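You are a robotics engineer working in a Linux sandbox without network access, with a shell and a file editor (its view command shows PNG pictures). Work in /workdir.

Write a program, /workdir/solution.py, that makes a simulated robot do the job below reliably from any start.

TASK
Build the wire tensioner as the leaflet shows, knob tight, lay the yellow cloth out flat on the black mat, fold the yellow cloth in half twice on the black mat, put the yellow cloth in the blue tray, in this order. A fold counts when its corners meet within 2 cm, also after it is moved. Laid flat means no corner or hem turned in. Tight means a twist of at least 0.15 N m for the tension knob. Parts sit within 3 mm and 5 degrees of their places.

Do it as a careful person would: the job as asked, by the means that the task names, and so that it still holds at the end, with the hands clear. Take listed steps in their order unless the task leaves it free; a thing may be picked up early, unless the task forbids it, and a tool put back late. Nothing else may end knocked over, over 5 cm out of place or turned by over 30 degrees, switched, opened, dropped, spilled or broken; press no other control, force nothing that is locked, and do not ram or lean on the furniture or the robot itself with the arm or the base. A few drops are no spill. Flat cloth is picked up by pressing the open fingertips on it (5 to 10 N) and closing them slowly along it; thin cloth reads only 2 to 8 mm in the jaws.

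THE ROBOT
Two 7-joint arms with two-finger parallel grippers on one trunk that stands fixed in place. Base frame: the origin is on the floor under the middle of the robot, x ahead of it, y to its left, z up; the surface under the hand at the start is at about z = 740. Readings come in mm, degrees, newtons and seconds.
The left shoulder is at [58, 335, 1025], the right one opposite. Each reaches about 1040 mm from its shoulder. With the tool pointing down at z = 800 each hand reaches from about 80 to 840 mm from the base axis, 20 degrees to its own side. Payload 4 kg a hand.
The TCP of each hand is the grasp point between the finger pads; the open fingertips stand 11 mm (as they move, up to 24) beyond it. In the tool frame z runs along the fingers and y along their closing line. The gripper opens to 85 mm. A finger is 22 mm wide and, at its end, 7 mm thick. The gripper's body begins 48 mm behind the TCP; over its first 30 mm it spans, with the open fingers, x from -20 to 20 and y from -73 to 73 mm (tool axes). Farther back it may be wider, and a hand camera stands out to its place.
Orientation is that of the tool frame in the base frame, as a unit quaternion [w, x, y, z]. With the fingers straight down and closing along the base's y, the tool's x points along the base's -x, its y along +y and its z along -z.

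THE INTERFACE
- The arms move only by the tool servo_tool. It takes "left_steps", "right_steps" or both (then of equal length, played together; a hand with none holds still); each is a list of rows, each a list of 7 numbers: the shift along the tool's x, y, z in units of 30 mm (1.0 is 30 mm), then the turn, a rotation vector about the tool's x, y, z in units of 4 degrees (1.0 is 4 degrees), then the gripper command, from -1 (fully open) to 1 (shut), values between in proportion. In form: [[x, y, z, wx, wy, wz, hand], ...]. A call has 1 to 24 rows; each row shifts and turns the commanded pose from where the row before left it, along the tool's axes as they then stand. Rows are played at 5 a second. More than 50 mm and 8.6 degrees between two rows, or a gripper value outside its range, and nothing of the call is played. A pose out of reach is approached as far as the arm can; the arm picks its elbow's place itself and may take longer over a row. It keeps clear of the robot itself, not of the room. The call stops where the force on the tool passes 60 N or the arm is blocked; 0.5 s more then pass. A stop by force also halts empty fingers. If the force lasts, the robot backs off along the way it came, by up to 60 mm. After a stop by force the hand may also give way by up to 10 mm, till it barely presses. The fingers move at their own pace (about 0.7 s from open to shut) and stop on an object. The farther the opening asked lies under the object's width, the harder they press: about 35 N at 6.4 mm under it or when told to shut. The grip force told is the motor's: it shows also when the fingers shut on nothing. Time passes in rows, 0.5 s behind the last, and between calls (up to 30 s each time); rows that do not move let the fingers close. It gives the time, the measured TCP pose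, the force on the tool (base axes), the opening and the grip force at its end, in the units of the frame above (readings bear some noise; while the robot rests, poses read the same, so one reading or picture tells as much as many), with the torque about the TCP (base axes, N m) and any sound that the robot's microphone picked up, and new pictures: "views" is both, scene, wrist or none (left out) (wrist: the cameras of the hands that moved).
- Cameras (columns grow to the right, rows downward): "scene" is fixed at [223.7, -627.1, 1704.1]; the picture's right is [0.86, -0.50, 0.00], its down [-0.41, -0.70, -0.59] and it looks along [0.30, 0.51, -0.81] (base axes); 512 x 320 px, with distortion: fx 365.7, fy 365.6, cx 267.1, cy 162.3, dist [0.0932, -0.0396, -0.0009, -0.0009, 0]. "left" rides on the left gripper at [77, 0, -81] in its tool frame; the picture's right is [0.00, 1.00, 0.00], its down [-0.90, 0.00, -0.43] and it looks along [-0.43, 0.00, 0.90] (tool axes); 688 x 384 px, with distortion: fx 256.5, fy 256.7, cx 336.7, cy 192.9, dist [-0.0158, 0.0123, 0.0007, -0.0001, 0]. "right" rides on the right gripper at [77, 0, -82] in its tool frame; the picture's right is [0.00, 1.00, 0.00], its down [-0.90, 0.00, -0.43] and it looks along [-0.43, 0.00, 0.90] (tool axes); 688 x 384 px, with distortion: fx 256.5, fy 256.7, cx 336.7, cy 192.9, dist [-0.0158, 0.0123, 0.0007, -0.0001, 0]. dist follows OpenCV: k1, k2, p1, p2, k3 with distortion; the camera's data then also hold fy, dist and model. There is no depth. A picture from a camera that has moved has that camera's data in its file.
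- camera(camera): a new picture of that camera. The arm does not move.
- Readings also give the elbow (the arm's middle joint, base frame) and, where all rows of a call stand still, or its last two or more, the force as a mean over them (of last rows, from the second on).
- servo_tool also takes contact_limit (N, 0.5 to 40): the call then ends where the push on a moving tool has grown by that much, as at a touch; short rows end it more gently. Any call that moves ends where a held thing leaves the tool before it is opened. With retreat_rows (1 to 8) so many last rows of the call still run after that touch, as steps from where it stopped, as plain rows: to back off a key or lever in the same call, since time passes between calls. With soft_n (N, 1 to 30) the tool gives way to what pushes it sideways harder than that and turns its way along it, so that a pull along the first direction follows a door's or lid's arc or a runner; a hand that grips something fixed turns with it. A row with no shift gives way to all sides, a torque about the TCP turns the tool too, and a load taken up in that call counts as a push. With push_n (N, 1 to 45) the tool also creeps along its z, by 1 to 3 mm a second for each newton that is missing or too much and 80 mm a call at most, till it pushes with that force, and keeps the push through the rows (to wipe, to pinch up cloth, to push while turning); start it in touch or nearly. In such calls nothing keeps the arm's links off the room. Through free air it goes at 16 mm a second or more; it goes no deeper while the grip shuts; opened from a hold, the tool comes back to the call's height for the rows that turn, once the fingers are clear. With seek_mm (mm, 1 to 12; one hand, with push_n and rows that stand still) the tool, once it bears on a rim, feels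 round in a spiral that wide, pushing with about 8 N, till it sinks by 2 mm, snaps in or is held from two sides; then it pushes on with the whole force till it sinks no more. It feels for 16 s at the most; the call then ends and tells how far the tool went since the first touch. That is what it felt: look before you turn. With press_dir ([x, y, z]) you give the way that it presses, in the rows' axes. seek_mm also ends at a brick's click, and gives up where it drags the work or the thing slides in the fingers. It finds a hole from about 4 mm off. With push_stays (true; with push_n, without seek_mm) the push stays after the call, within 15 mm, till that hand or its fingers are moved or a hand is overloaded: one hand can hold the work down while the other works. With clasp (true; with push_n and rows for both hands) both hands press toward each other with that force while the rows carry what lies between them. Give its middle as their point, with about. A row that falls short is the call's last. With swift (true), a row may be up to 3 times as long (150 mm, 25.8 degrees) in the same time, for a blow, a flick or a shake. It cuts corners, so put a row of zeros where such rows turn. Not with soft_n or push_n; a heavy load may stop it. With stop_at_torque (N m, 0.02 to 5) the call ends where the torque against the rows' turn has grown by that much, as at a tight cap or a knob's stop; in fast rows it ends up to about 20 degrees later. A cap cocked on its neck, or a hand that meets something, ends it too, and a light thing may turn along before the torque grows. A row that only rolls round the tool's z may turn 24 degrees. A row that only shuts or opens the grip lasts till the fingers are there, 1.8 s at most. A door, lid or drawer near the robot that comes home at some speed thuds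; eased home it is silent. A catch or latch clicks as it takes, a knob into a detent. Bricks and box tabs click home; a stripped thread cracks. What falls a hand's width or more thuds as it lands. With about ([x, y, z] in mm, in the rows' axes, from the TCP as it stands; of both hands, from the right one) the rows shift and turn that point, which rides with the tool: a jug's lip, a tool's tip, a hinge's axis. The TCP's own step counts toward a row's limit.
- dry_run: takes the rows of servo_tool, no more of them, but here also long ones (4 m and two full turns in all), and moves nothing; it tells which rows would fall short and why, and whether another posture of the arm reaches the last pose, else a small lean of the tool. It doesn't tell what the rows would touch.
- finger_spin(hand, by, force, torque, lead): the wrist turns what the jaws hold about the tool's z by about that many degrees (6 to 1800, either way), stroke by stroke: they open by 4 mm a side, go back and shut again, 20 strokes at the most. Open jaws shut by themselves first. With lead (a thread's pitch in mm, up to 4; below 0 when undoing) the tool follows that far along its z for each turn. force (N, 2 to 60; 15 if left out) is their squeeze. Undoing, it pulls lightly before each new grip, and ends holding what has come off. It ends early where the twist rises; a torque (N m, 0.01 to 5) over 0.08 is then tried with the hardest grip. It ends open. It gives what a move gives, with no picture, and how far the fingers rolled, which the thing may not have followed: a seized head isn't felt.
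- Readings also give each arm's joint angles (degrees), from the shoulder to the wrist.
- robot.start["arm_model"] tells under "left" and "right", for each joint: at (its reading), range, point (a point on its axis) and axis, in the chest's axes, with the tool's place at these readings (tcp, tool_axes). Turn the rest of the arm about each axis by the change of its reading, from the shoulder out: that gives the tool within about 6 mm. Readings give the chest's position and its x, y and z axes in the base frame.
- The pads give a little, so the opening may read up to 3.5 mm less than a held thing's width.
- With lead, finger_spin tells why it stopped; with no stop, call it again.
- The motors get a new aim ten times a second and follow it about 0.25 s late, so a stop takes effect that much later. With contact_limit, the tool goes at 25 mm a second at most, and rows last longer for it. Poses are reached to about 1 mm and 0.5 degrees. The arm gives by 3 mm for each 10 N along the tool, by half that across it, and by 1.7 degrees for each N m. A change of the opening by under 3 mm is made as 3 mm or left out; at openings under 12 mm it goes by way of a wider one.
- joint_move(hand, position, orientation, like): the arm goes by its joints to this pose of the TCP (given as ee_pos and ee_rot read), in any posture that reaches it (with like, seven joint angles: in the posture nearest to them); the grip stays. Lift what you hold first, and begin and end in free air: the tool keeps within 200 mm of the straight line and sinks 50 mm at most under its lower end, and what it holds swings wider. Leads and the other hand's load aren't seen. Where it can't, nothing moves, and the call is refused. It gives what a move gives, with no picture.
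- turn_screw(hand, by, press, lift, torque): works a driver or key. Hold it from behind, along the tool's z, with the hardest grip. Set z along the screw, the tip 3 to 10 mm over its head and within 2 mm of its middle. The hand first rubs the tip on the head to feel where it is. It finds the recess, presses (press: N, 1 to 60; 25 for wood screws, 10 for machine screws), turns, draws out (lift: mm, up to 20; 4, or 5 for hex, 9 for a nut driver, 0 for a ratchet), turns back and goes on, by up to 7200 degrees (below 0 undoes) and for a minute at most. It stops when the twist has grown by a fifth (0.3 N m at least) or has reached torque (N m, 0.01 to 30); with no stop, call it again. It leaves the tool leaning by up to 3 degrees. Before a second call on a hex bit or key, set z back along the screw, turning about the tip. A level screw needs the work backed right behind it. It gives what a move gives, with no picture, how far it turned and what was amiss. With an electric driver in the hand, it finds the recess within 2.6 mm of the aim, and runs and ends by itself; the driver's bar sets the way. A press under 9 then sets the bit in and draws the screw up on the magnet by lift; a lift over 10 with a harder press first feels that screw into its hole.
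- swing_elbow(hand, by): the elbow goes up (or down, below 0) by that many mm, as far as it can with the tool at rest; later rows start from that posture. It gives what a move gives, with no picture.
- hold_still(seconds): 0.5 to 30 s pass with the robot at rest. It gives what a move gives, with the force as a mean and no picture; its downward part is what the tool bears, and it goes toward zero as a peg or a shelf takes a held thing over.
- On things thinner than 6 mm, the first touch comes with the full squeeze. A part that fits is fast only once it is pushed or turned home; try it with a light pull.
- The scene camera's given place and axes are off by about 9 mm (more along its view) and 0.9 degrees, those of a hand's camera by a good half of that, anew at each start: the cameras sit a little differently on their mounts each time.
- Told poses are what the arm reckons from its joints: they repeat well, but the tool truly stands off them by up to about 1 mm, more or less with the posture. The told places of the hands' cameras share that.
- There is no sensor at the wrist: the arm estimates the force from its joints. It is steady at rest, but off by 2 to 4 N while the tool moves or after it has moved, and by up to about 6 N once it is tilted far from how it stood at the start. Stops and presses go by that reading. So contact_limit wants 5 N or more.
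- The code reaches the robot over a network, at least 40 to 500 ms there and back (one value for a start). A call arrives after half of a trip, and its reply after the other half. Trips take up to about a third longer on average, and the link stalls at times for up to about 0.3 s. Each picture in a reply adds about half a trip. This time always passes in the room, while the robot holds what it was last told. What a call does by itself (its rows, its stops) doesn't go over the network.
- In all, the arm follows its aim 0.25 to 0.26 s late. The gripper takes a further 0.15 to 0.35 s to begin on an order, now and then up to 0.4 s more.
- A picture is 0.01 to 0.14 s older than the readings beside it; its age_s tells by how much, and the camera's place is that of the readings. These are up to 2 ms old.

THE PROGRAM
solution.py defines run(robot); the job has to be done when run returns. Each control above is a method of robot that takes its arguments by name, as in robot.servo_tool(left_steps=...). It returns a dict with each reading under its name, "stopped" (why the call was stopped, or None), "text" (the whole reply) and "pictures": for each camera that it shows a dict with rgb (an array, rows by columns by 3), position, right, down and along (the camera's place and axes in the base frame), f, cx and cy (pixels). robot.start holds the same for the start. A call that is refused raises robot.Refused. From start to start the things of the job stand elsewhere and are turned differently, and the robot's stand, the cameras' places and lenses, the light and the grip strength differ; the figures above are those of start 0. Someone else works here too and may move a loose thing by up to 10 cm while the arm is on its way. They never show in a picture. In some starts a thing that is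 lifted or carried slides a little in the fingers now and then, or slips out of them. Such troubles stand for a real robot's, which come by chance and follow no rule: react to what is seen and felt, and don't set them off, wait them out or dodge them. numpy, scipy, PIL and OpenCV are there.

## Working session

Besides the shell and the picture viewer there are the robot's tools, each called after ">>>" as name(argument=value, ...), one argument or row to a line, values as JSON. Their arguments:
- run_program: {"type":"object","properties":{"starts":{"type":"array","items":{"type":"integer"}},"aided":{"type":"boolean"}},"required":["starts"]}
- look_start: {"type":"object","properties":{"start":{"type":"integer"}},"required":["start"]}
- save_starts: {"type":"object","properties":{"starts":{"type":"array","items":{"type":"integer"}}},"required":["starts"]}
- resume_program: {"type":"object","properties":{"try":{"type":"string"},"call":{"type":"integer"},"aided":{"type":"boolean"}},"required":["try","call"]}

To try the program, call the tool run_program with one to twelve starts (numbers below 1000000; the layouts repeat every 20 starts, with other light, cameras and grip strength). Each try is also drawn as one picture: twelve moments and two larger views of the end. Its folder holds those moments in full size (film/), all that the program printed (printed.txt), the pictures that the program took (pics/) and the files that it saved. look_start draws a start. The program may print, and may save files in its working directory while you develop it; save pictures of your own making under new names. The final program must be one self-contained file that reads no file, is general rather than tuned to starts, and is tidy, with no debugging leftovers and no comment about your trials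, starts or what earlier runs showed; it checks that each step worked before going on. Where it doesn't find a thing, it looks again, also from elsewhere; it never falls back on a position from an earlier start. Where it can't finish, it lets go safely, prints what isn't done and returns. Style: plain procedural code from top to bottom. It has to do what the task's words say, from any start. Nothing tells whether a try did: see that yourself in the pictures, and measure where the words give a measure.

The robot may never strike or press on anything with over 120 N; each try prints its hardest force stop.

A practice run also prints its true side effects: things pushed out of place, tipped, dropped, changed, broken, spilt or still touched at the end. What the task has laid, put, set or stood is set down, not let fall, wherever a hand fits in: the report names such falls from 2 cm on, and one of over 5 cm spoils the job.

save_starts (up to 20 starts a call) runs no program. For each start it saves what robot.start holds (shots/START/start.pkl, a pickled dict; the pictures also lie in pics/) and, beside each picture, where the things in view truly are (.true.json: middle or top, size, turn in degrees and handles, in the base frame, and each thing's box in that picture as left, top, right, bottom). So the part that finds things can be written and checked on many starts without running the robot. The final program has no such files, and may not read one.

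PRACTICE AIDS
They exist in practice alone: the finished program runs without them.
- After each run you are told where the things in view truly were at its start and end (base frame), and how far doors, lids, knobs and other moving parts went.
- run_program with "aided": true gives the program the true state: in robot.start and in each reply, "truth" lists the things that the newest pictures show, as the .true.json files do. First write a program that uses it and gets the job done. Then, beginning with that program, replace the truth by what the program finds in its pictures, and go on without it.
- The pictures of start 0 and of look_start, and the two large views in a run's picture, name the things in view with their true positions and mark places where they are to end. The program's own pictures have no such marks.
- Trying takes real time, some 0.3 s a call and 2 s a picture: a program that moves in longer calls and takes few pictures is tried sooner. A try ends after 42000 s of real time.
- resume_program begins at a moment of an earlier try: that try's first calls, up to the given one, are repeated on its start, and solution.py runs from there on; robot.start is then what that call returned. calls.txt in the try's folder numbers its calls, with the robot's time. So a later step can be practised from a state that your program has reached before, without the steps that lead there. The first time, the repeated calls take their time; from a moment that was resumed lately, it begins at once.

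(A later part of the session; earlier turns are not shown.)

```bash
cd /workdir/dev && cat p1_core.py
```

```text
"""Build the wire tensioner, lay the cloth out flat, fold it twice and put it in the tray.

Lengths are in mm, angles in degrees and forces in newtons, all in the base frame.
A pose is [x, y, z, yaw, lean about x, lean about y]; all angles zero is fingers straight down.
"""
import cv2
import numpy as np
from scipy import ndimage
from scipy.optimize import least_squares
from scipy.spatial.transform import Rotation

HANDS = ("left", "right")
SIDE = {"left": 1, "right": -1}
DOWN = np.diag([-1.0, 1.0, -1.0])
CAMERA_OFFSET = 77.0
SHOULDER = {hand: np.array([58.0, 335.0 * SIDE[hand], 1025.0]) for hand in HANDS}
WRIST_BEHIND_TCP, WRIST_REACH = 338.0, 738.0

bot = None
arm = {hand: {"pose": np.zeros(6), "grip": -1.0, "mount": np.zeros(6)} for hand in HANDS}
world = {"table": 740.0, "mat_z": 742.0, "wood": np.array([130.0, 90.0, 55.0]), "parts": [], "foot": None,
         "rims": np.zeros((0, 2)), "last held": []}


class Trouble(Exception):
    """A step that could not be done."""


# ---------------------------------------------------------------- geometry

def unit(v):
    v = np.asarray(v, float)
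    return v / max(np.linalg.norm(v), 1e-9)


def heading(angle):
    return np.array([np.cos(np.radians(angle)), np.sin(np.radians(angle))])


def bearing(v):
    return float(np.degrees(np.arctan2(v[1], v[0])))


def wrap(angle, period=360.0):
    return (angle + period / 2) % period - period / 2


def distance(a, b):
    return float(np.linalg.norm(np.asarray(a, float)[:2] - np.asarray(b, float)[:2]))


def pose_at(xy, z, yaw, lean=(0.0, 0.0)):
    return np.array([xy[0], xy[1], z, yaw, lean[0], lean[1]], float)


def lean_toward(direction, angle):
    """The lean that swings the fingertips toward a level direction."""
    d = unit(direction[:2])
    return angle * np.array([d[1], -d[0]])


def axes_of(pose):
    lean = Rotation.from_rotvec([pose[4], pose[5], 0.0], degrees=True)
    return (lean * Rotation.from_euler("z", pose[3], degrees=True)).as_matrix() @ DOWN


def pose_from(position, axes, near_yaw):
    lean = lean_toward(axes[:, 2], np.degrees(np.arccos(np.clip(-axes[2, 2], -1, 1))))
    upright = Rotation.from_rotvec([*-lean, 0.0], degrees=True).as_matrix() @ axes
    return pose_at(position, position[2], near_yaw + wrap(bearing(-upright[:, 0]) - near_yaw), lean)


def tip_reach(gap):
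    """How far the fingertips stand beyond the TCP at this opening."""
    return float(np.interp(gap, [0, 17, 25, 34, 42, 55, 68, 85], [24.3, 24.5, 24.2, 23.3, 22.5, 20.1, 17, 11]))


def grip_for(gap):
    return float(np.clip(1 - gap / 42.5, -1, 1))


def middle_yaw(hand, xy):
    """The yaw in the middle of the wrist's range at this place."""
    return bearing(xy[:2] - SHOULDER[hand][:2]) + 165 * SIDE[hand]


def wrist_yaws(hand, xy, yaw, period=180.0):
    """The yaws, a period apart, that the wrist reaches at this place; the nearest to its present one first."""
    middle = middle_yaw(hand, xy)
    options = np.arange(middle - 150 + (yaw - middle + 150) % period, middle + 150, period)
    return sorted(options, key=lambda option: abs(option - arm[hand]["pose"][3]))


def reaches(hand, pose):
    return np.linalg.norm(pose[:3] - WRIST_BEHIND_TCP * axes_of(pose)[:, 2] - SHOULDER[hand]) < WRIST_REACH


def tip_pose(hand, xy, height, yaw, level=False, lean=(0.0, 0.0)):
    """The pose that holds the shut fingertips this high over the mat, pointing down or as little outward as the reach asks.

    If level, the tool leans only about its closing line, so that both fingertips stay equally high."""
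    outward = xy[:2] - SHOULDER[hand][:2]
    if level:
        outward = heading(yaw) * np.copysign(1, heading(yaw) @ outward)
    for angle in range(0, 26 if level else 56, 2):
        pose = pose_at(xy, world["mat_z"] + height + 0.18 * angle + 0.14 * np.hypot(*lean), yaw, lean_toward(outward, angle) + lean)
        pose[:3] -= tip_reach(0) * axes_of(pose)[:, 2]
        if reaches(hand, pose):
            break
    return pose


# ---------------------------------------------------------------- motion

def note(reply):
    """Keep the readings of a reply."""
    for hand in HANDS:
        if hand + "_ee_pos" in reply:
            state, position = arm[hand], reply[hand + "_ee_pos"]
            state["joints"] = np.array(reply[hand + "_joint angles"], float)
            wound = middle_yaw(hand, position) - SIDE[hand] * state["joints"][6]
            w, x, y, z = reply[hand + "_ee_rot"]
            state["pose"] = pose_from(position, Rotation.from_quat([x, y, z, w]).as_matrix(), wound)
            state["gap"] = reply[hand + "_finger_gap"]
            state["squeeze"] = reply[hand + "_gripper_force"]
            state["force"] = np.array(reply.get(hand + "_mean force", reply[hand + "_force"]), float)
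            state["torque"] = np.array(reply[hand + "_ft_torque"], float)
    return reply


def row_between(a, b, grip):
    axes = axes_of(a)
    turn = Rotation.from_matrix(axes.T @ axes_of(b)).as_rotvec(degrees=True)
    return [float(v) for v in (*(axes.T @ (b[:3] - a[:3]) / 30), *(turn / 4), grip)]


def plan(paths, step):
    """Cut the hands' paths (equally many poses each) into equally many short steps."""
    tracks = {hand: [arm[hand]["pose"]] for hand in paths}
    for goals in zip(*paths.values()):
        moves = [np.asarray(goal, float) - tracks[hand][-1] for hand, goal in zip(paths, goals)]
        count = max(max(np.linalg.norm(m[:3]) / step, (abs(m[3]) + np.hypot(m[4], m[5])) / 8.3) for m in moves)
        count = max(1, int(np.ceil(count)))
        for hand, m in zip(paths, moves):
            start = tracks[hand][-1]
            tracks[hand] += [start + m * (k + 1) / count for k in range(count)]
    return tracks


def follow(paths, step=40.0, **options):
    """Move the hands along their paths together. Returns why the motion stopped, or None."""
    tracks = plan(paths, step)
    count = len(next(iter(tracks.values()))) - 1
    for first in range(0, count, 24):
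        last = min(first + 24, count)
        steps = {}
        for hand, track in tracks.items():
            steps[hand + "_steps"] = [row_between(track[k], track[k + 1], arm[hand]["grip"]) for k in range(first, last)]
        reply = note(bot.servo_tool(**steps, **options))
        if reply["stopped"]:
            return reply["stopped"]
    return None


def miss(hand, pose):
    """How far the hand is from a pose, a degree counted as a millimetre."""
    return float(np.linalg.norm(arm[hand]["pose"] - pose))


def move(paths, step=40.0, within=4.0):
    """Move the hands through free air and make sure that they arrive. Returns whether they did."""
    ends = {hand: path[-1:] for hand, path in paths.items()}
    stopped = follow(paths, step)
    for _ in range(3):
        if stopped or all(miss(hand, ends[hand][0]) <= within for hand in paths):
            break
        stopped = follow(ends, step)
    return all(miss(hand, ends[hand][0]) <= max(within, 2.0) for hand in paths)


def go(hand, *path, **options):
    return move({hand: path}, **options)


def lower(hand, pose, step, limit):
    """Move toward a pose till the hand bears on something, going on after stops that were no touch. Returns whether it does."""
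    for _ in range(4):
        before = arm[hand]["pose"].copy()
        if not follow({hand: [pose]}, step, contact_limit=limit):
            return False
        if miss(hand, before) < 2.5 or miss(hand, pose) < 5:
            break
    return True


def at_height(hand, z):
    pose = arm[hand]["pose"].copy()
    pose[2] = z
    return pose


def travel(hand, pose, height, **options):
    """Rise to at least this height, cross over and come down to the pose."""
    path = [at_height(hand, height)] if arm[hand]["pose"][2] < height - 3 else []
    if pose[2] < height:
        path.append(pose_at(pose, height, pose[3], pose[4:]))
    return go(hand, *path, pose, **options)


def cross_over(poses, height, **options):
    """The same for several hands at once."""
    paths = {}
    for hand, pose in poses.items():
        paths[hand] = [at_height(hand, max(height, arm[hand]["pose"][2])), pose_at(pose, max(height, pose[2]), pose[3], pose[4:]), pose]
    return move(paths, **options)


def set_jaws(gaps, rows=1, **options):
    """Bring the jaws to these openings, evenly over so many rows."""
    steps = {}
    for hand, gap in gaps.items():
        grips = np.linspace(arm[hand]["grip"], grip_for(gap), rows + 1)[1:]
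        steps[hand + "_steps"] = [[0.0] * 6 + [float(g)] for g in grips]
        arm[hand]["grip"] = grip_for(gap)
    return note(bot.servo_tool(**steps, **options))


def hold(hand, rows, **options):
    """Rows that stand still, for the options that press or feel."""
    return note(bot.servo_tool(**{hand + "_steps": [[0.0] * 6 + [arm[hand]["grip"]]] * rows}, **options))


def roll(hand, angle, step, **options):
    """Turn the hand about its own axis, clockwise as seen from behind it. Returns why it stopped, or None."""
    count = int(np.ceil(abs(angle) / step))
    rows = [[0.0] * 5 + [float(angle / count / 4), arm[hand]["grip"]]] * count
    return note(bot.servo_tool(**{hand + "_steps": rows}, **options))["stopped"]


def rest(seconds=0.5):
    return note(bot.hold_still(seconds=seconds))


def park_pose(hand):
    return pose_at([380, 430 * SIDE[hand]], 1060, 90 * SIDE[hand])


def reset_posture(hand):
    """Bring the arm by its joints to its parking pose, elbow up and wrist well inside its range."""
    pose = park_pose(hand)
    x, y, z, w = Rotation.from_matrix(axes_of(pose)).as_quat()
    note(bot.joint_move(hand=hand, position=[float(v) for v in pose[:3]], orientation=[w, x, y, z],
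                        like=[-35, 12, -25, 98, 5, 72, 85]))


def park(hand):
    travel(hand, park_pose(hand), 960, step=48, within=15)


def feel_surface(hand, xy):
    """The height of the bare surface here, by a touch with the shut fingers."""
    yaw = arm[hand]["pose"][3]
    arm[hand]["grip"] = 1.0
    travel(hand, pose_at(xy, world["table"] + 45, yaw), 900)
    if not follow({hand: [pose_at(xy, world["table"] + 5, yaw)]}, 2.5, contact_limit=7):
        raise Trouble("no surface under the hand")
    return arm[hand]["pose"][2] - tip_reach(0)


# ---------------------------------------------------------------- cameras

def shoot(hand):
    """A picture from a hand's camera, with the pose and opening that the hand had."""
    picture = dict(bot.camera(camera=hand)["pictures"][hand], hand=hand, gap=arm[hand]["gap"])
    offset, turn = arm[hand]["camera"]
    axes = np.column_stack([picture["right"], picture["down"], picture["along"]]) @ turn.T
    picture["pose"] = pose_from(picture["position"] - axes @ offset, axes, arm[hand]["pose"][3])
    return picture


def note_cameras(reply):
    """Keep where each camera is meant to sit in its tool's frame."""
    for hand in HANDS:
        picture, pose = reply["pictures"][hand], arm[hand]["pose"]
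        seen_axes = np.column_stack([picture["right"], picture["down"], picture["along"]])
        arm[hand]["camera"] = (axes_of(pose).T @ (picture["position"] - pose[:3]), axes_of(pose).T @ seen_axes)


def camera_frame(picture, mount=None):
    """The camera's place and its axes (as columns), corrected for how it sits on its mount."""
    mount = arm[picture["hand"]]["mount"] if mount is None else mount
    axes = np.column_stack([picture["right"], picture["down"], picture["along"]])
    return picture["position"] + axes @ mount[:3], axes @ Rotation.from_rotvec(mount[3:], degrees=True).as_matrix()


def project(picture, points, mount=None):
    place, axes = camera_frame(picture, mount)
    seen = (np.asarray(points, float) - place) @ axes
    depth = np.maximum(seen[..., 2], 1.0)
    x, y = np.clip(seen[..., 0] / depth, -2, 2), np.clip(seen[..., 1] / depth, -2, 2)
    k1, k2, p1, p2, k3 = picture["dist"]
    r2 = x * x + y * y
    scale = 1 + r2 * (k1 + r2 * (k2 + r2 * k3))
    u = x * scale + 2 * p1 * x * y + p2 * (r2 + 2 * x * x)
    v = y * scale + p1 * (r2 + 2 * y * y) + 2 * p2 * x * y
    return np.stack([picture["f"] * u + picture["cx"], picture["fy"] * v + picture["cy"]], -1)


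def rays(picture, pixels, mount=None):
    """The camera's place and the directions in which it sees these pixels."""
    place, axes = camera_frame(picture, mount)
    lens = np.array([[picture["f"], 0, picture["cx"]], [0, picture["fy"], picture["cy"]], [0, 0, 1]])
    flat = cv2.undistortPoints(np.asarray(pixels, float).reshape(-1, 1, 2), lens, np.asarray(picture["dist"], float))
    return place, np.column_stack([flat.reshape(-1, 2), np.ones(len(flat))]) @ axes.T


def on_level(picture, pixels, z, mount=None):
    place, directions = rays(picture, pixels, mount)
    return place + directions * ((z - place[2]) / directions[:, 2])[:, None]


def with_z(points, z):
    points = np.asarray(points, float)
    return np.concatenate([points[..., :2], np.full(points.shape[:-1] + (1,), float(z))], -1)


def sample(image, pixels):
    pixels = np.asarray(pixels, np.float32)
    grid = pixels.reshape(-1, pixels.shape[-2], 2)
    values = cv2.remap(image, grid[..., 0], grid[..., 1], cv2.INTER_LINEAR)
    return values.reshape(pixels.shape[:-1] + image.shape[2:])


def clear_of_fingers(picture):
    """1 where the hand's own fingers do not hide the picture."""
    height, width = picture["rgb"].shape[:2]
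    mask = np.ones((height, width), np.float32)
    half = picture["gap"] / 2
    for side in (-1, 1):
        outline = [(half * 1.85 - 24, 196 + half * 0.6), (half * 2.15 + 42, 196 + half * 0.6),
                   (half * 3.3 + 70, 255 + half * 1.1), (half * 3.0 + 240, 345 + half * 0.4),
                   (half * 3.0 + 240, height), (half * 1.85 - 24, height)]
        cv2.fillPoly(mask, [np.int32([(picture["cx"] + side * u, v) for u, v in outline])], 0)
    mask[-32:, 200:-200] = 0
    mask[[0, -1]] = 0
    mask[:, [0, -1]] = 0
    return mask


def top_view(picture, centre, half, z, scale=1.0):
    """The level z seen from straight above: rows run along x, columns along y, scale mm apart.

    Returns the colours, where they are valid, and the place of the first pixel."""
    offsets = np.arange(-half, half + scale / 2, scale)
    grid = np.stack(np.meshgrid(centre[0] + offsets, centre[1] + offsets, indexing="ij"), -1)
    pixels = project(picture, with_z(grid, z))
    return sample(picture["rgb"].astype(np.float32), pixels), sample(clear_of_fingers(picture), pixels) > 0.99, grid[0, 0]


def viewing_pose(xy, height, yaw, back=0.0):
    """The pose that holds the camera this high straight over a place, the tool tipped back by so much."""
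    pose = pose_at(xy, height, yaw, lean_toward(heading(yaw), -back))
    pose[:3] -= axes_of(pose) @ [CAMERA_OFFSET, 0, -81]
    return pose
```

```bash
cd /workdir/dev && cat p5_cloth.py p6_handling.py
```

```text
# ---------------------------------------------------------------- seeing the cloth

LONG_SIDE, SHORT_SIDE = 340.0, 300.0


def yellow_in(picture, centre, half, z):
    """Where a top view shows the cloth's colour, where it is valid, and the place of each of its pixels."""
    rgb, valid, origin = top_view(picture, centre, half, z)
    places = origin + np.moveaxis(np.indices(valid.shape), 0, -1)
    red, green, blue = np.moveaxis(blur(rgb, 0.7) + 4, -1, 0)
    wood = world["wood"] + 4
    yellower = green - blue * wood[1] / wood[2]
    yellow = (yellower > 0.08 * green) & (ndimage.maximum_filter(yellower, 5) > 0.2 * green) & (green - blue > 15)
    warm = (red - blue > 0.25 * red) & (red - blue > 15) & (within_rectangle(places, world["mat"]) > 5)
    past_blur = red - blue > 0.35 * ndimage.maximum_filter(red - blue, 5)
    return (yellow | warm) & past_blur & (red > green) & valid, valid, places


def cloth_in(pictures, centre, half, height=1.0):
    """The outline of the cloth, each spot taken from the nearest camera that sees it; None if there is hardly any."""
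    yellow, nearest = False, np.inf
    for picture in pictures:
        seen, valid, places = yellow_in(picture, centre, half, world["mat_z"] + height)
        away = np.where(valid, np.linalg.norm(places - picture["position"][:2], axis=-1), np.inf)
        yellow, nearest = np.where(away < nearest, seen, yellow), np.minimum(away, nearest)
    patch = largest(closed(opened(yellow, 1), 3))
    return outline_of(patch, places[0, 0]) if patch.sum() > 2500 else None


def area_of(outline):
    return cv2.contourArea(np.float32(outline))


def outline_of(patch, origin):
    """Points a millimetre apart round a patch, anticlockwise."""
    points = max(cv2.findContours(np.uint8(patch), cv2.RETR_EXTERNAL, cv2.CHAIN_APPROX_NONE)[0], key=len)[:, 0, ::-1]
    points = ndimage.gaussian_filter1d(points + origin, 1.5, axis=0, mode="wrap")
    if cv2.contourArea(np.float32(points), oriented=True) < 0:
        points = points[::-1]
    points = np.vstack([points, points[:1]])
    run = np.append(0, np.cumsum(np.linalg.norm(np.diff(points, axis=0), axis=1)))
    return np.column_stack([np.interp(np.arange(0, run[-1], 1.0), run, points[:, k]) for k in (0, 1)])


def tips_of(outline):
    """The outline's pointed places, each with how much it looks like a corner of the cloth lying flat (0 to 1)."""
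    ahead, behind = np.roll(outline, -22, 0) - outline, np.roll(outline, 22, 0) - outline
    angles = np.degrees(np.angle((behind @ [1, 1j]) / (ahead @ [1, 1j]))) % 360
    tips = []
    for index in np.flatnonzero((angles < 130) & (angles == ndimage.minimum_filter1d(angles, 45, mode="wrap"))):
        sides, middles, crooked = [], [], 0.0
        for way in (1, -1):
            points = outline.take(index + way * np.arange(5, 45), 0, mode="wrap")
            _, spread, axes = np.linalg.svd(points - points.mean(0), full_matrices=False)
            sides.append(axes[0] * np.sign(axes[0] @ (points[-1] - points[0])))
            middles.append(points.mean(0))
            crooked += spread[1] / np.sqrt(len(points))
        angle = (bearing(sides[1]) - bearing(sides[0])) % 360
        run = np.linalg.lstsq(np.column_stack([sides[0], -sides[1]]), middles[1] - middles[0], rcond=None)[0]
        blunt = np.linalg.norm(outline - middles[0] - run[0] * sides[0], axis=1).min()
        doubt = (max(angle - 95, 0) / 15) ** 2 + (max(80 - angle, 0) / 50) ** 2 + (max(blunt - 2, 0) / 8) ** 2 + (crooked / 3) ** 2
        tips.append({"at": outline[index], "index": index, "angle": angle, "blunt": blunt, "score": 1 / (1 + doubt),
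                     "inward": unit(unit(ahead[index]) + unit(behind[index]))})
    return tips


def stretch_of(outline, first, last):
    """The outline from one tip on to another."""
    return outline.take(first["index"] + np.arange((last["index"] - first["index"]) % len(outline) + 1), 0, mode="wrap")


def inward_of(stretch):
    """The direction from a stretch of outline into the cloth."""
    return heading(bearing(stretch[-1] - stretch[0]) + 90)


def corners_of(outline):
    """The four outermost points of an outline that is taken for a rectangle: near right, far right, far left, near left."""
    angle = wrap(cv2.minAreaRect(np.float32(outline))[2], 90)
    return np.array([outline[np.argmax(outline @ heading(angle - 135 + 90 * k))] for k in range(4)])


def sides_of(outline):
    """The distances between those corners: right, far, left and near side."""
    corners = corners_of(outline)
    return np.linalg.norm(np.roll(corners, -1, 0) - corners, axis=1)


def full_sides(outline):
    """The cloth's own depth and width as it lies."""
    sides = sides_of(outline)
    return np.array((LONG_SIDE, SHORT_SIDE) if sides[0] + sides[2] > sides[1] + sides[3] else (SHORT_SIDE, LONG_SIDE))


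def corners_show(outline, blunt):
    """Whether all four corners are square and no blunter than this."""
    tips = [tip for tip in tips_of(outline) if 65 < tip["angle"] < 112 and tip["blunt"] < blunt]
    return all(any(distance(tip["at"], corner) < 8 for tip in tips) for corner in corners_of(outline))


def deepest_dent(outline):
    """How far the outline draws in from the lines between its corners."""
    frame = np.float32(corners_of(outline))
    return max(cv2.pointPolygonTest(frame, (float(x), float(y)), True) for x, y in outline[::3])


def lies_flat(outline):
    """Whether the outline is that of the whole cloth, with every corner and every hem out."""
    lacking = np.tile(full_sides(outline), 2) - sides_of(outline)
    log("flat?", lacking, corners_show(outline, 6), round(deepest_dent(outline), 1), round(area_of(outline) / LONG_SIDE / SHORT_SIDE, 3), [round(t["blunt"], 1) for t in tips_of(outline)])
    return (corners_show(outline, 6) and lacking.max() < 12 and deepest_dent(outline) < 12
            and area_of(outline) > 0.955 * LONG_SIDE * SHORT_SIDE)


def on_mat(outline):
    return within_rectangle(outline, world["mat"]).min() > -2


def look_at_mat():
    """Look down on the mat with both hands. Returns the cloth's outline, or None."""
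    poses = {}
    for hand in HANDS:
        arm[hand]["grip"] = -1.0
        xy = (min(world["mat"]["middle"][0], 560), world["mat"]["middle"][1] + 10 + 100 * SIDE[hand])
        poses[hand] = viewing_pose(xy, world["table"] + 380, 90 * SIDE[hand], 10)
    cross_over(poses, over_stud(), step=48, within=15)
    return cloth_in([shoot(hand) for hand in HANDS], world["mat"]["middle"], 330)


# ---------------------------------------------------------------- handling the cloth

PINCH_GAP, PINCH_INSET, PINCH_FORCE = 48.0, 12, 9.0


def pinch_from(place, direction, share=1.0, gap=PINCH_GAP):
    """A pinch with one fingertip at this place and the other a gap away; share is how much of the way the first one sweeps."""
    return {"at": place + gap / 2 * unit(direction), "line": bearing(direction), "gap": gap, "share": share}


def pinch_along_hem(stretch, inward):
    """A pinch that gathers the corner at the start of a stretch of outline along its hem."""
    along = unit(stretch[PINCH_INSET + 48] - stretch[PINCH_INSET])
    return pinch_from(stretch[PINCH_INSET] + 9 * unit(inward - along * (inward @ along)), along)


def pinch_across_tip(outline, index, gap=PINCH_GAP):
    """A pinch that takes a point of the outline from both sides."""
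    before, after = outline.take([index - 35, index + 35], 0, mode="wrap")
    across = unit(after - before)
    inward = heading(bearing(across) + 90)
    middle = (before + after) / 2
    middle = middle + max(20 - (middle - outline[index]) @ inward, 0) * inward
    return pinch_from(middle - gap / 2 * across, across, 0.5, gap)


def fit_hand(hand, pinch, turn, goal):
    """The pinch with a yaw at which this hand can make it and then bring it, turned by so much, to the goal; or None."""
    low, tall = foot_obstacles()
    low.append((world["rims"], 8))
    tall.append((world["leaflet"], -35))
    options = []
    for yaw in np.arange(-540, 540, 180) + (pinch["line"] + 90) % 180:
        strain = max(abs(yaw - middle_yaw(hand, pinch["at"])), abs(yaw + turn - middle_yaw(hand, goal)))
        room = room_for_hand(pinch["at"], yaw, pinch["gap"], low, tall)
        if strain < 168 and room > 4 and reaches(hand, tip_pose(hand, pinch["at"], 0, yaw, level=True)):
            options.append((strain + 2 * max(25 - room, 0), yaw))
    return dict(pinch, yaw=min(options)[1]) if options else None


def sweep_jaws(pinches, opening, force):
    """Shut or open the jaws slowly with the fingertips pressed on the cloth, each finger going its share of the way."""
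    steps = {}
    for hand, pinch in pinches.items():
        shares = np.concatenate([np.zeros(3), np.linspace(0, 1, 12), [1]])
        gaps = (pinch["gap"] + 6) * shares if opening else pinch["gap"] * (1 - shares)
        drift = (pinch["share"] - 0.5) * np.sign(heading(pinch["line"]) @ heading(pinch["yaw"] + 90))
        steps[hand + "_steps"] = [[0.0, float(drift * (before - gap) / 30), 0.0, 0.0, 0.0, 0.0, grip_for(gap)]
                                  for before, gap in zip(gaps, gaps[1:])]
        arm[hand]["grip"] = grip_for(gaps[-1])
    if note(bot.servo_tool(**steps, push_n=force))["stopped"]:
        set_jaws({hand: pinch["gap"] * opening for hand, pinch in pinches.items()}, 5)


def gripping(hands):
    return all(0.6 < arm[hand]["gap"] < 30 for hand in hands)


def hover(pinches, height):
    for hand, pinch in pinches.items():
        arm[hand]["grip"] = grip_for(pinch["gap"])
    poses = {hand: tip_pose(hand, pinch["at"], height, pinch["yaw"], level=True) for hand, pinch in pinches.items()}
    return cross_over(poses, over_stud(), step=48)


def pinch_up(pinches):
    """Press the open fingertips on the cloth and shut them along it. Returns whether every hand has hold of it."""
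    if not hover(pinches, 28):
        log("hover missed", [(arm[h]["pose"], pinches[h]) for h in pinches])
        return False
    follow({hand: [tip_pose(hand, pinch["at"], 1, pinch["yaw"], level=True)] for hand, pinch in pinches.items()}, 5, contact_limit=8)
    sweep_jaws(pinches, False, PINCH_FORCE)
    log("pinched", [(h, arm[h]["gap"], arm[h]["pose"].round()) for h in pinches])
    return gripping(pinches)


def carry(stations, step):
    """Take the held cloth through these stations, each a pose for every hand. Returns whether they all still hold it."""
    hands = list(stations[0])
    for _ in range(4):
        if not follow({hand: [poses[hand] for poses in stations] for hand in hands}, step) or not gripping(hands):
            break
        stations = stations[np.argmin([miss(hands[0], poses[hands[0]]) for poses in stations]):]
    if max(miss(h, stations[-1][h]) for h in hands) > 12: log("short", [(stations[-1][h].round(), arm[h]["pose"].round()) for h in hands], DBG["reply"]["text"].split("time_s")[0][:200])
    return gripping(hands)


def let_go():
    """Set down on the mat whatever the hands still hold, and open them."""
    holders = [hand for hand in HANDS if gripping([hand])]
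    if len(holders) == 1 and arm[holders[0]]["pose"][2] > world["mat_z"] + 50:
        hand = holders[0]
        other = HANDS[hand == "left"]
        park(other)
        drape(hand, arm[hand]["pose"][3], arm[hand]["pose"][2] - world["mat_z"])
    elif holders:
        follow({hand: [tip_pose(hand, arm[hand]["pose"], 8, arm[hand]["pose"][3])] for hand in holders}, 20, contact_limit=8)
    set_jaws({hand: 60 for hand in HANDS})


# ---------------------------------------------------------------- laying the cloth out flat

def drape_line(hand):
    """Where this hand ends when it drapes the cloth across the mat, and the direction in which it goes."""
    middle = world["mat"]["middle"]
    return np.array([min(middle[0] + 150, 700), middle[1] + 10 + 130 * SIDE[hand]]), heading(38 * SIDE[hand])


def drape(hand, yaw, length):
    """Let the cloth hang from one hand and trail it out over the mat, so that its lowest corner ends up showing."""
    end, way = drape_line(hand)
    run = min(length + 110, 500)
    here = arm[hand]["pose"]
    lifted = [tip_pose(hand, here, 150, here[3]), tip_pose(hand, (here[:2] + end - run * way) / 2, length, (here[3] + yaw) / 2)]
    lifted = [pose for pose in lifted if pose[2] > here[2]]
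    stations = [(run, length), (run - 45, length - 25), (45, 45), (0, 6)]
    carry([{hand: pose} for pose in lifted + [tip_pose(hand, end - back * way, height, yaw) for back, height in stations]], 35)
    world["last held"] = [end]
    set_jaws({hand: 50})


def heap_in(picture, centre, half):
    """The middle of the heap of cloth in this picture, or None."""
    outline = cloth_in([picture], centre, half, 25)
    if outline is None or area_of(outline) < 6000:
        return None
    inside = np.zeros((2 * half + 1, 2 * half + 1), np.uint8)
    cv2.fillPoly(inside, [np.int32(outline - centre + half)[:, ::-1]], 1)
    depth = ndimage.distance_transform_edt(np.pad(inside, 1))[1:-1, 1:-1]
    return centre - half + np.array(np.unravel_index(depth.argmax(), depth.shape))


def note_rims(picture):
    """Add the pale or blue things that stand beside the mat to those that the fingers keep off."""
    rgb, valid, origin = top_view(picture, world["mat"]["middle"] + (120, 220), 320, world["table"] + 35, 3.0)
    points = origin + 3.0 * np.argwhere(valid & (rgb[..., 2] > 0.75 * rgb[..., 0] + 10))
    on_table = on_level(picture, project(picture, with_z(points, world["table"] + 35)), world["table"])
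    world["rims"] = np.vstack([world["rims"], points[within_rectangle(on_table, world["mat"]) < -8]])


def find_heap():
    """Look over the table for the cloth. Returns the hand on its side, and its middle."""
    for hand, y in (("left", 340), ("left", 120), ("left", 540), ("right", -150), ("right", -400)):
        xy = np.array([min(world["mat"]["middle"][0], 540), world["mat"]["middle"][1] + y])
        arm[hand]["grip"] = -1.0
        park(HANDS[hand == "left"])
        travel(hand, viewing_pose(xy, world["table"] + 440, 90 * SIDE[hand], 10), over_stud(), step=48, within=15)
        picture = shoot(hand)
        note_rims(picture)
        heap = heap_in(picture, xy + (80, 0), 400)
        if heap is not None:
            return hand, heap
    raise Trouble("the yellow cloth was not found")


def fetch_cloth():
    """Take the cloth from where it lies in a heap and drape it over the mat."""
    for attempt in range(6):
        hand, heap = find_heap()
        for _ in range(3):
            yaw = bearing(heap - SHOULDER[hand][:2]) + 180 * SIDE[hand]
            arm[hand]["grip"] = grip_for(54)
            travel(hand, tip_pose(hand, heap, 150, yaw, level=True), over_stud())
            before, heap = heap, heap_in(shoot(hand), heap, 220)
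            if heap is None or distance(heap, before) < 25:
                break
        if heap is None:
            continue
        go(hand, tip_pose(hand, heap, 70, yaw, level=True))
        lower(hand, tip_pose(hand, heap, 0 if attempt else 18, yaw, level=True), 5, 7)
        set_jaws({hand: 0}, 6)
        log("heap", heap, arm[hand]["gap"], arm[hand]["pose"])
        if gripping([hand]) and carry([{hand: tip_pose(hand, heap, height, yaw)} for height in (100, 330)], 30):
            drape(hand, 120 * SIDE[hand], 360)
            return
        let_go()
    raise Trouble("the yellow cloth could not be picked up")


def cloth_middle(depth, width):
    """Where the middle of a cloth this deep and wide should lie: on the mat, within reach and away from the tensioner."""
    mat = world["mat"]
    play = np.maximum((mat["sides"] - (depth, width)) / 2 - 14, 0)
    return np.clip((520, max(mat["middle"][1] + 15, 30)), mat["middle"] - play, mat["middle"] + play)


def plan_spread(pinches, inward, depth, ridges=False):
    """Share two pinches out between the hands, so that the cloth, which lies inward of them, can be laid along x; or None.

    With ridges, the pinches gather the cloth along the direction in which it is laid."""
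    for first, second in sorted((pinches, pinches[::-1]), key=lambda pair: -pair[0]["at"][1]):
        turn = wrap(90 - bearing(first["at"] - second["at"]))
        middle = cloth_middle(depth, LONG_SIDE + SHORT_SIDE - depth) if depth >= SHORT_SIDE else cloth_middle(360, 400)
        way = -np.sign(heading(bearing(inward) + turn)[0])
        fitted = {hand: fit_hand(hand, pinch, turn, middle + (way * depth / 2, 130 * SIDE[hand]))
                  for hand, pinch in zip(HANDS, (first, second))}
        if abs(turn) < 115 and all(fitted.values()):
            return {"pinches": fitted, "turn": turn, "way": way, "middle": middle, "depth": depth, "ridges": ridges}
    return None


def pair_poses(middle, half, turn, height, yaws, level=False, lean=(0.0, 0.0)):
    """Poses for both hands, half this far to either side of a middle; unturned, the left one lies toward +y."""
    return {hand: tip_pose(hand, middle + half * heading(turn + 90 * SIDE[hand]), height, yaws[hand] + turn, level, lean) for hand in HANDS}


def held_pair():
    """The middle between both hands' fingertips, half their distance, how far the pair is turned, and their yaws if it were not."""
    left, right = [(arm[hand]["pose"][:3] + tip_reach(0) * axes_of(arm[hand]["pose"])[:, 2])[:2] for hand in HANDS]
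    turn = wrap(bearing(left - right) - 90)
    return (left + right) / 2, distance(left, right) / 2, turn, {hand: arm[hand]["pose"][3] - turn for hand in HANDS}


def lift_pair(goal, goal_turn, height):
    """Raise the cloth between both hands and bring it, hanging free, over the goal. Returns whether they still hold it."""
    middle, half, turn, yaws = held_pair()
    via = (middle + world["mat"]["middle"]) / 2 if distance(middle, goal) > 150 else middle
    count = int(abs(goal_turn - turn) // 25) + 1
    stations = [pair_poses((middle + via) / 2, half - 1, turn, 0.45 * height, yaws), pair_poses(via, half - 1, turn, height, yaws)]
    for share in np.arange(1, count + 1) / count:
        stations.append(pair_poses(via + share * (goal - via), half - 1, turn + share * (goal_turn - turn), height, yaws))
    return carry(stations, 35)


def spread(job):
    """Lift the cloth by two pinches, touch it down on a shallow slope and trail it out over the mat."""
    depth, forward = job["depth"], np.array([job["way"], 0.0])
    hanging = depth - (PINCH_GAP + 7 if job["ridges"] else 9)
    end = job["middle"] + (hanging - depth / 2) * forward
    limit = 185 if job["way"] > 0 else world["mat"]["middle"][0] + 222
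    run_up = np.clip(job["way"] * (job["middle"][0] - limit) - depth / 2, 40, 110)
    if pinch_up(job["pinches"]):
        _, half, _, yaws = held_pair()
        if job["ridges"]:
            yaws = {hand: yaw + wrap(90 - yaw, 180) for hand, yaw in yaws.items()}

        def poses(stations):
            return [pair_poses(end - back * forward, half - 1, 0, height, yaws, height < 50, lean_toward(forward, lean))
                    for back, height, lean in stations]

        trailing = poses([(hanging + 0.1 * run_up, hanging - 14, 0), (55, 45, 0), (0, 28, 0)])
        landing = poses([(0, 24, 25), (4, 7, 25), (7, 5, 12), (7, 4, 0)] if job["ridges"] else [(-4, 3, 0)])
        if (lift_pair(end - (hanging + run_up) * forward, 0, hanging + (16 if job["ridges"] else 28))
                and carry(trailing, 25) and carry(landing, 8)):
            sweep_jaws(job["pinches"], True, 3)
            world["last held"] = [end + (depth - hanging) * forward + (0, SIDE[hand] * half) for hand in HANDS]
            return
    let_go()


def pull_hem(outline, far):
    """Press the shut fingers on both corners of the far or the near hem and draw the slack out of the cloth."""
    corners = corners_of(outline)
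    ends = corners[[2, 1]] if far else corners[[3, 0]]
    across = unit(ends[0] - ends[1])
    outward = heading(bearing(across) + (-90 if far else 90))
    lacking = np.maximum(np.tile(full_sides(outline), 2) - sides_of(outline) - 4, 0)
    pull = min(lacking[::2].max() + 10, 45) * outward
    widen = min(lacking[1 if far else 3] / 2 + 2, 15) * across
    spots = {hand: end - 11 * outward - 14 * SIDE[hand] * across for hand, end in zip(HANDS, ends)}
    pinches = {hand: fit_hand(hand, {"at": spot, "line": bearing(outward), "gap": 0}, 0, spot + pull) for hand, spot in spots.items()}
    if not all(pinches.values()) or not hover(pinches, 28):
        return
    follow({hand: [tip_pose(hand, spots[hand], 1, pinches[hand]["yaw"], level=True)] for hand in HANDS}, 5, contact_limit=8)
    paths = {hand: [arm[hand]["pose"]] * 3 + [arm[hand]["pose"] + np.pad(pull + SIDE[hand] * widen, (0, 4))] for hand in HANDS}
    follow(paths, 4, push_n=6)


def just_held(tip):
    return any(distance(tip["at"], place) < 75 for place in world["last held"])


def hem_spread(outline, tips):
    """The spread by the stretch of outline that looks most like a whole hem, or None."""
    jobs = []
    wide_open = area_of(outline) > 0.7 * LONG_SIDE * SHORT_SIDE
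    for first in tips:
        for last in tips:
            stretch = stretch_of(outline, first, last)
            chord = distance(first["at"], last["at"])
            if not (215 < chord < LONG_SIDE + 15 and len(stretch) < 1.25 * chord):
                continue
            inward = inward_of(stretch)
            length = min((LONG_SIDE, SHORT_SIDE), key=lambda side: abs(side - len(stretch) + 3))
            bulge = -((stretch - stretch[0]) @ inward).min()
            score = 1 / (1 + ((length - len(stretch)) / 35) ** 2 + (bulge / 25) ** 2)
            ridges = wide_open and all(65 < tip["angle"] < 115 and tip["blunt"] < 10 for tip in (first, last))
            pinches = []
            for tip, way in ((first, 1), (last, -1)):
                score *= np.sqrt(tip["score"]) * (0.65 if just_held(tip) else 1.0)
                hem, side = (outline.take(tip["index"] + sense * np.arange(70), 0, mode="wrap") for sense in (way, -way))
                if ridges:
                    pinches.append(pinch_along_hem(side, hem[-1] - hem[0]))
                elif distance(hem[60], side[60]) < 62:
                    pinches.append(pinch_across_tip(outline, tip["index"]))
                else:
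                    pinches.append(pinch_along_hem(hem, inward))
            job = plan_spread(pinches, inward, LONG_SIDE + SHORT_SIDE - length, ridges)
            if job:
                jobs.append(dict(job, score=score * (1 - abs(job["turn"]) / 1000)))
    return max(jobs, key=lambda job: job["score"], default=None)


def diagonal_spread(outline):
    """The spread by the two ends of the cloth if it lies stretched out from corner to corner, or None."""
    apart = np.linalg.norm(outline[::3, None] - outline[None, ::3], axis=-1)
    ends = 3 * np.array(np.unravel_index(apart.argmax(), apart.shape))
    if apart.max() < 365:
        return None
    across = heading(bearing(outline[ends[0]] - outline[ends[1]]) + 90)
    pinches = [pinch_across_tip(outline, end) for end in ends]
    return plan_spread(pinches, across * -np.sign(across[0]), 240) or plan_spread(pinches, across * np.sign(across[0]), 240)


def drape_by_tip(outline, tips, skip):
    """Drape the cloth from one of its tips, the most corner-like but for so many. Returns whether a hand could get at one."""
    tips = [tip for tip in tips if not just_held(tip)] or tips
    tips = sorted(tips, key=lambda tip: -tip["score"])
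    for tip in tips[skip % len(tips):] + tips if tips else []:
        for hand in HANDS:
            end, way = drape_line(hand)
            turn = wrap(bearing(-way) - bearing(tip["inward"]))
            pinch = fit_hand(hand, pinch_across_tip(outline, tip["index"]), turn, end)
            if pinch:
                park(HANDS[hand == "left"])
                if pinch_up({hand: pinch}):
                    drape(hand, pinch["yaw"] + turn, 440)
                else:
                    let_go()
                return True
    return False


def lay_flat():
    """Work the cloth open on the mat till it lies flat. Returns its outline.

    Draped from a corner it shows the opposite one; spread by both it is a triangle; spread by a hem it opens."""
    best_share, stalls, drapes, triangle, pulls = 0.0, 0, 0, False, []
    for _ in range(ROUNDS):
        outline = look_at_mat()
        tlog("VIEW")
        if outline is None or np.mean(within_rectangle(outline, world["mat"]) > -25) < 0.6:
            fetch_cloth()
            continue
        share = area_of(outline) / LONG_SIDE / SHORT_SIDE
        if share > 0.8: log("true", *flatness())
        if share > 0.8 and lies_flat(outline) and on_mat(outline):
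            return outline
        if share > 0.8 and pulls and corners_show(outline, 9):
            log("pull", pulls)
            pull_hem(outline, pulls.pop())
            continue
        stalls = 0 if share > best_share + 0.02 else stalls + 1
        best_share = max(best_share, share)
        tips = tips_of(outline)
        hem = hem_spread(outline, tips)
        diagonal = None if triangle or share > 0.6 else diagonal_spread(outline)
        least = 0.03 if triangle or share > 0.6 else 0.6 if diagonal else 0.4
        job = hem if hem and hem["score"] > least else diagonal
        log("choice", round(share, 2), stalls, hem and round(hem["score"], 2), bool(diagonal), job and (job is hem, round(job["turn"]), job["way"], job["depth"], job["ridges"]))
        if job and stalls < (8 if share > 0.8 else 3):
            spread(job)
            triangle, pulls = job is diagonal, [job["way"] > 0]
            continue
        if not drape_by_tip(outline, tips, drapes // 3):
            fetch_cloth()
        best_share, stalls, drapes, triangle, pulls = 0.0, 0, drapes + 1, False, []
    raise Trouble("the cloth does not lie flat")
```

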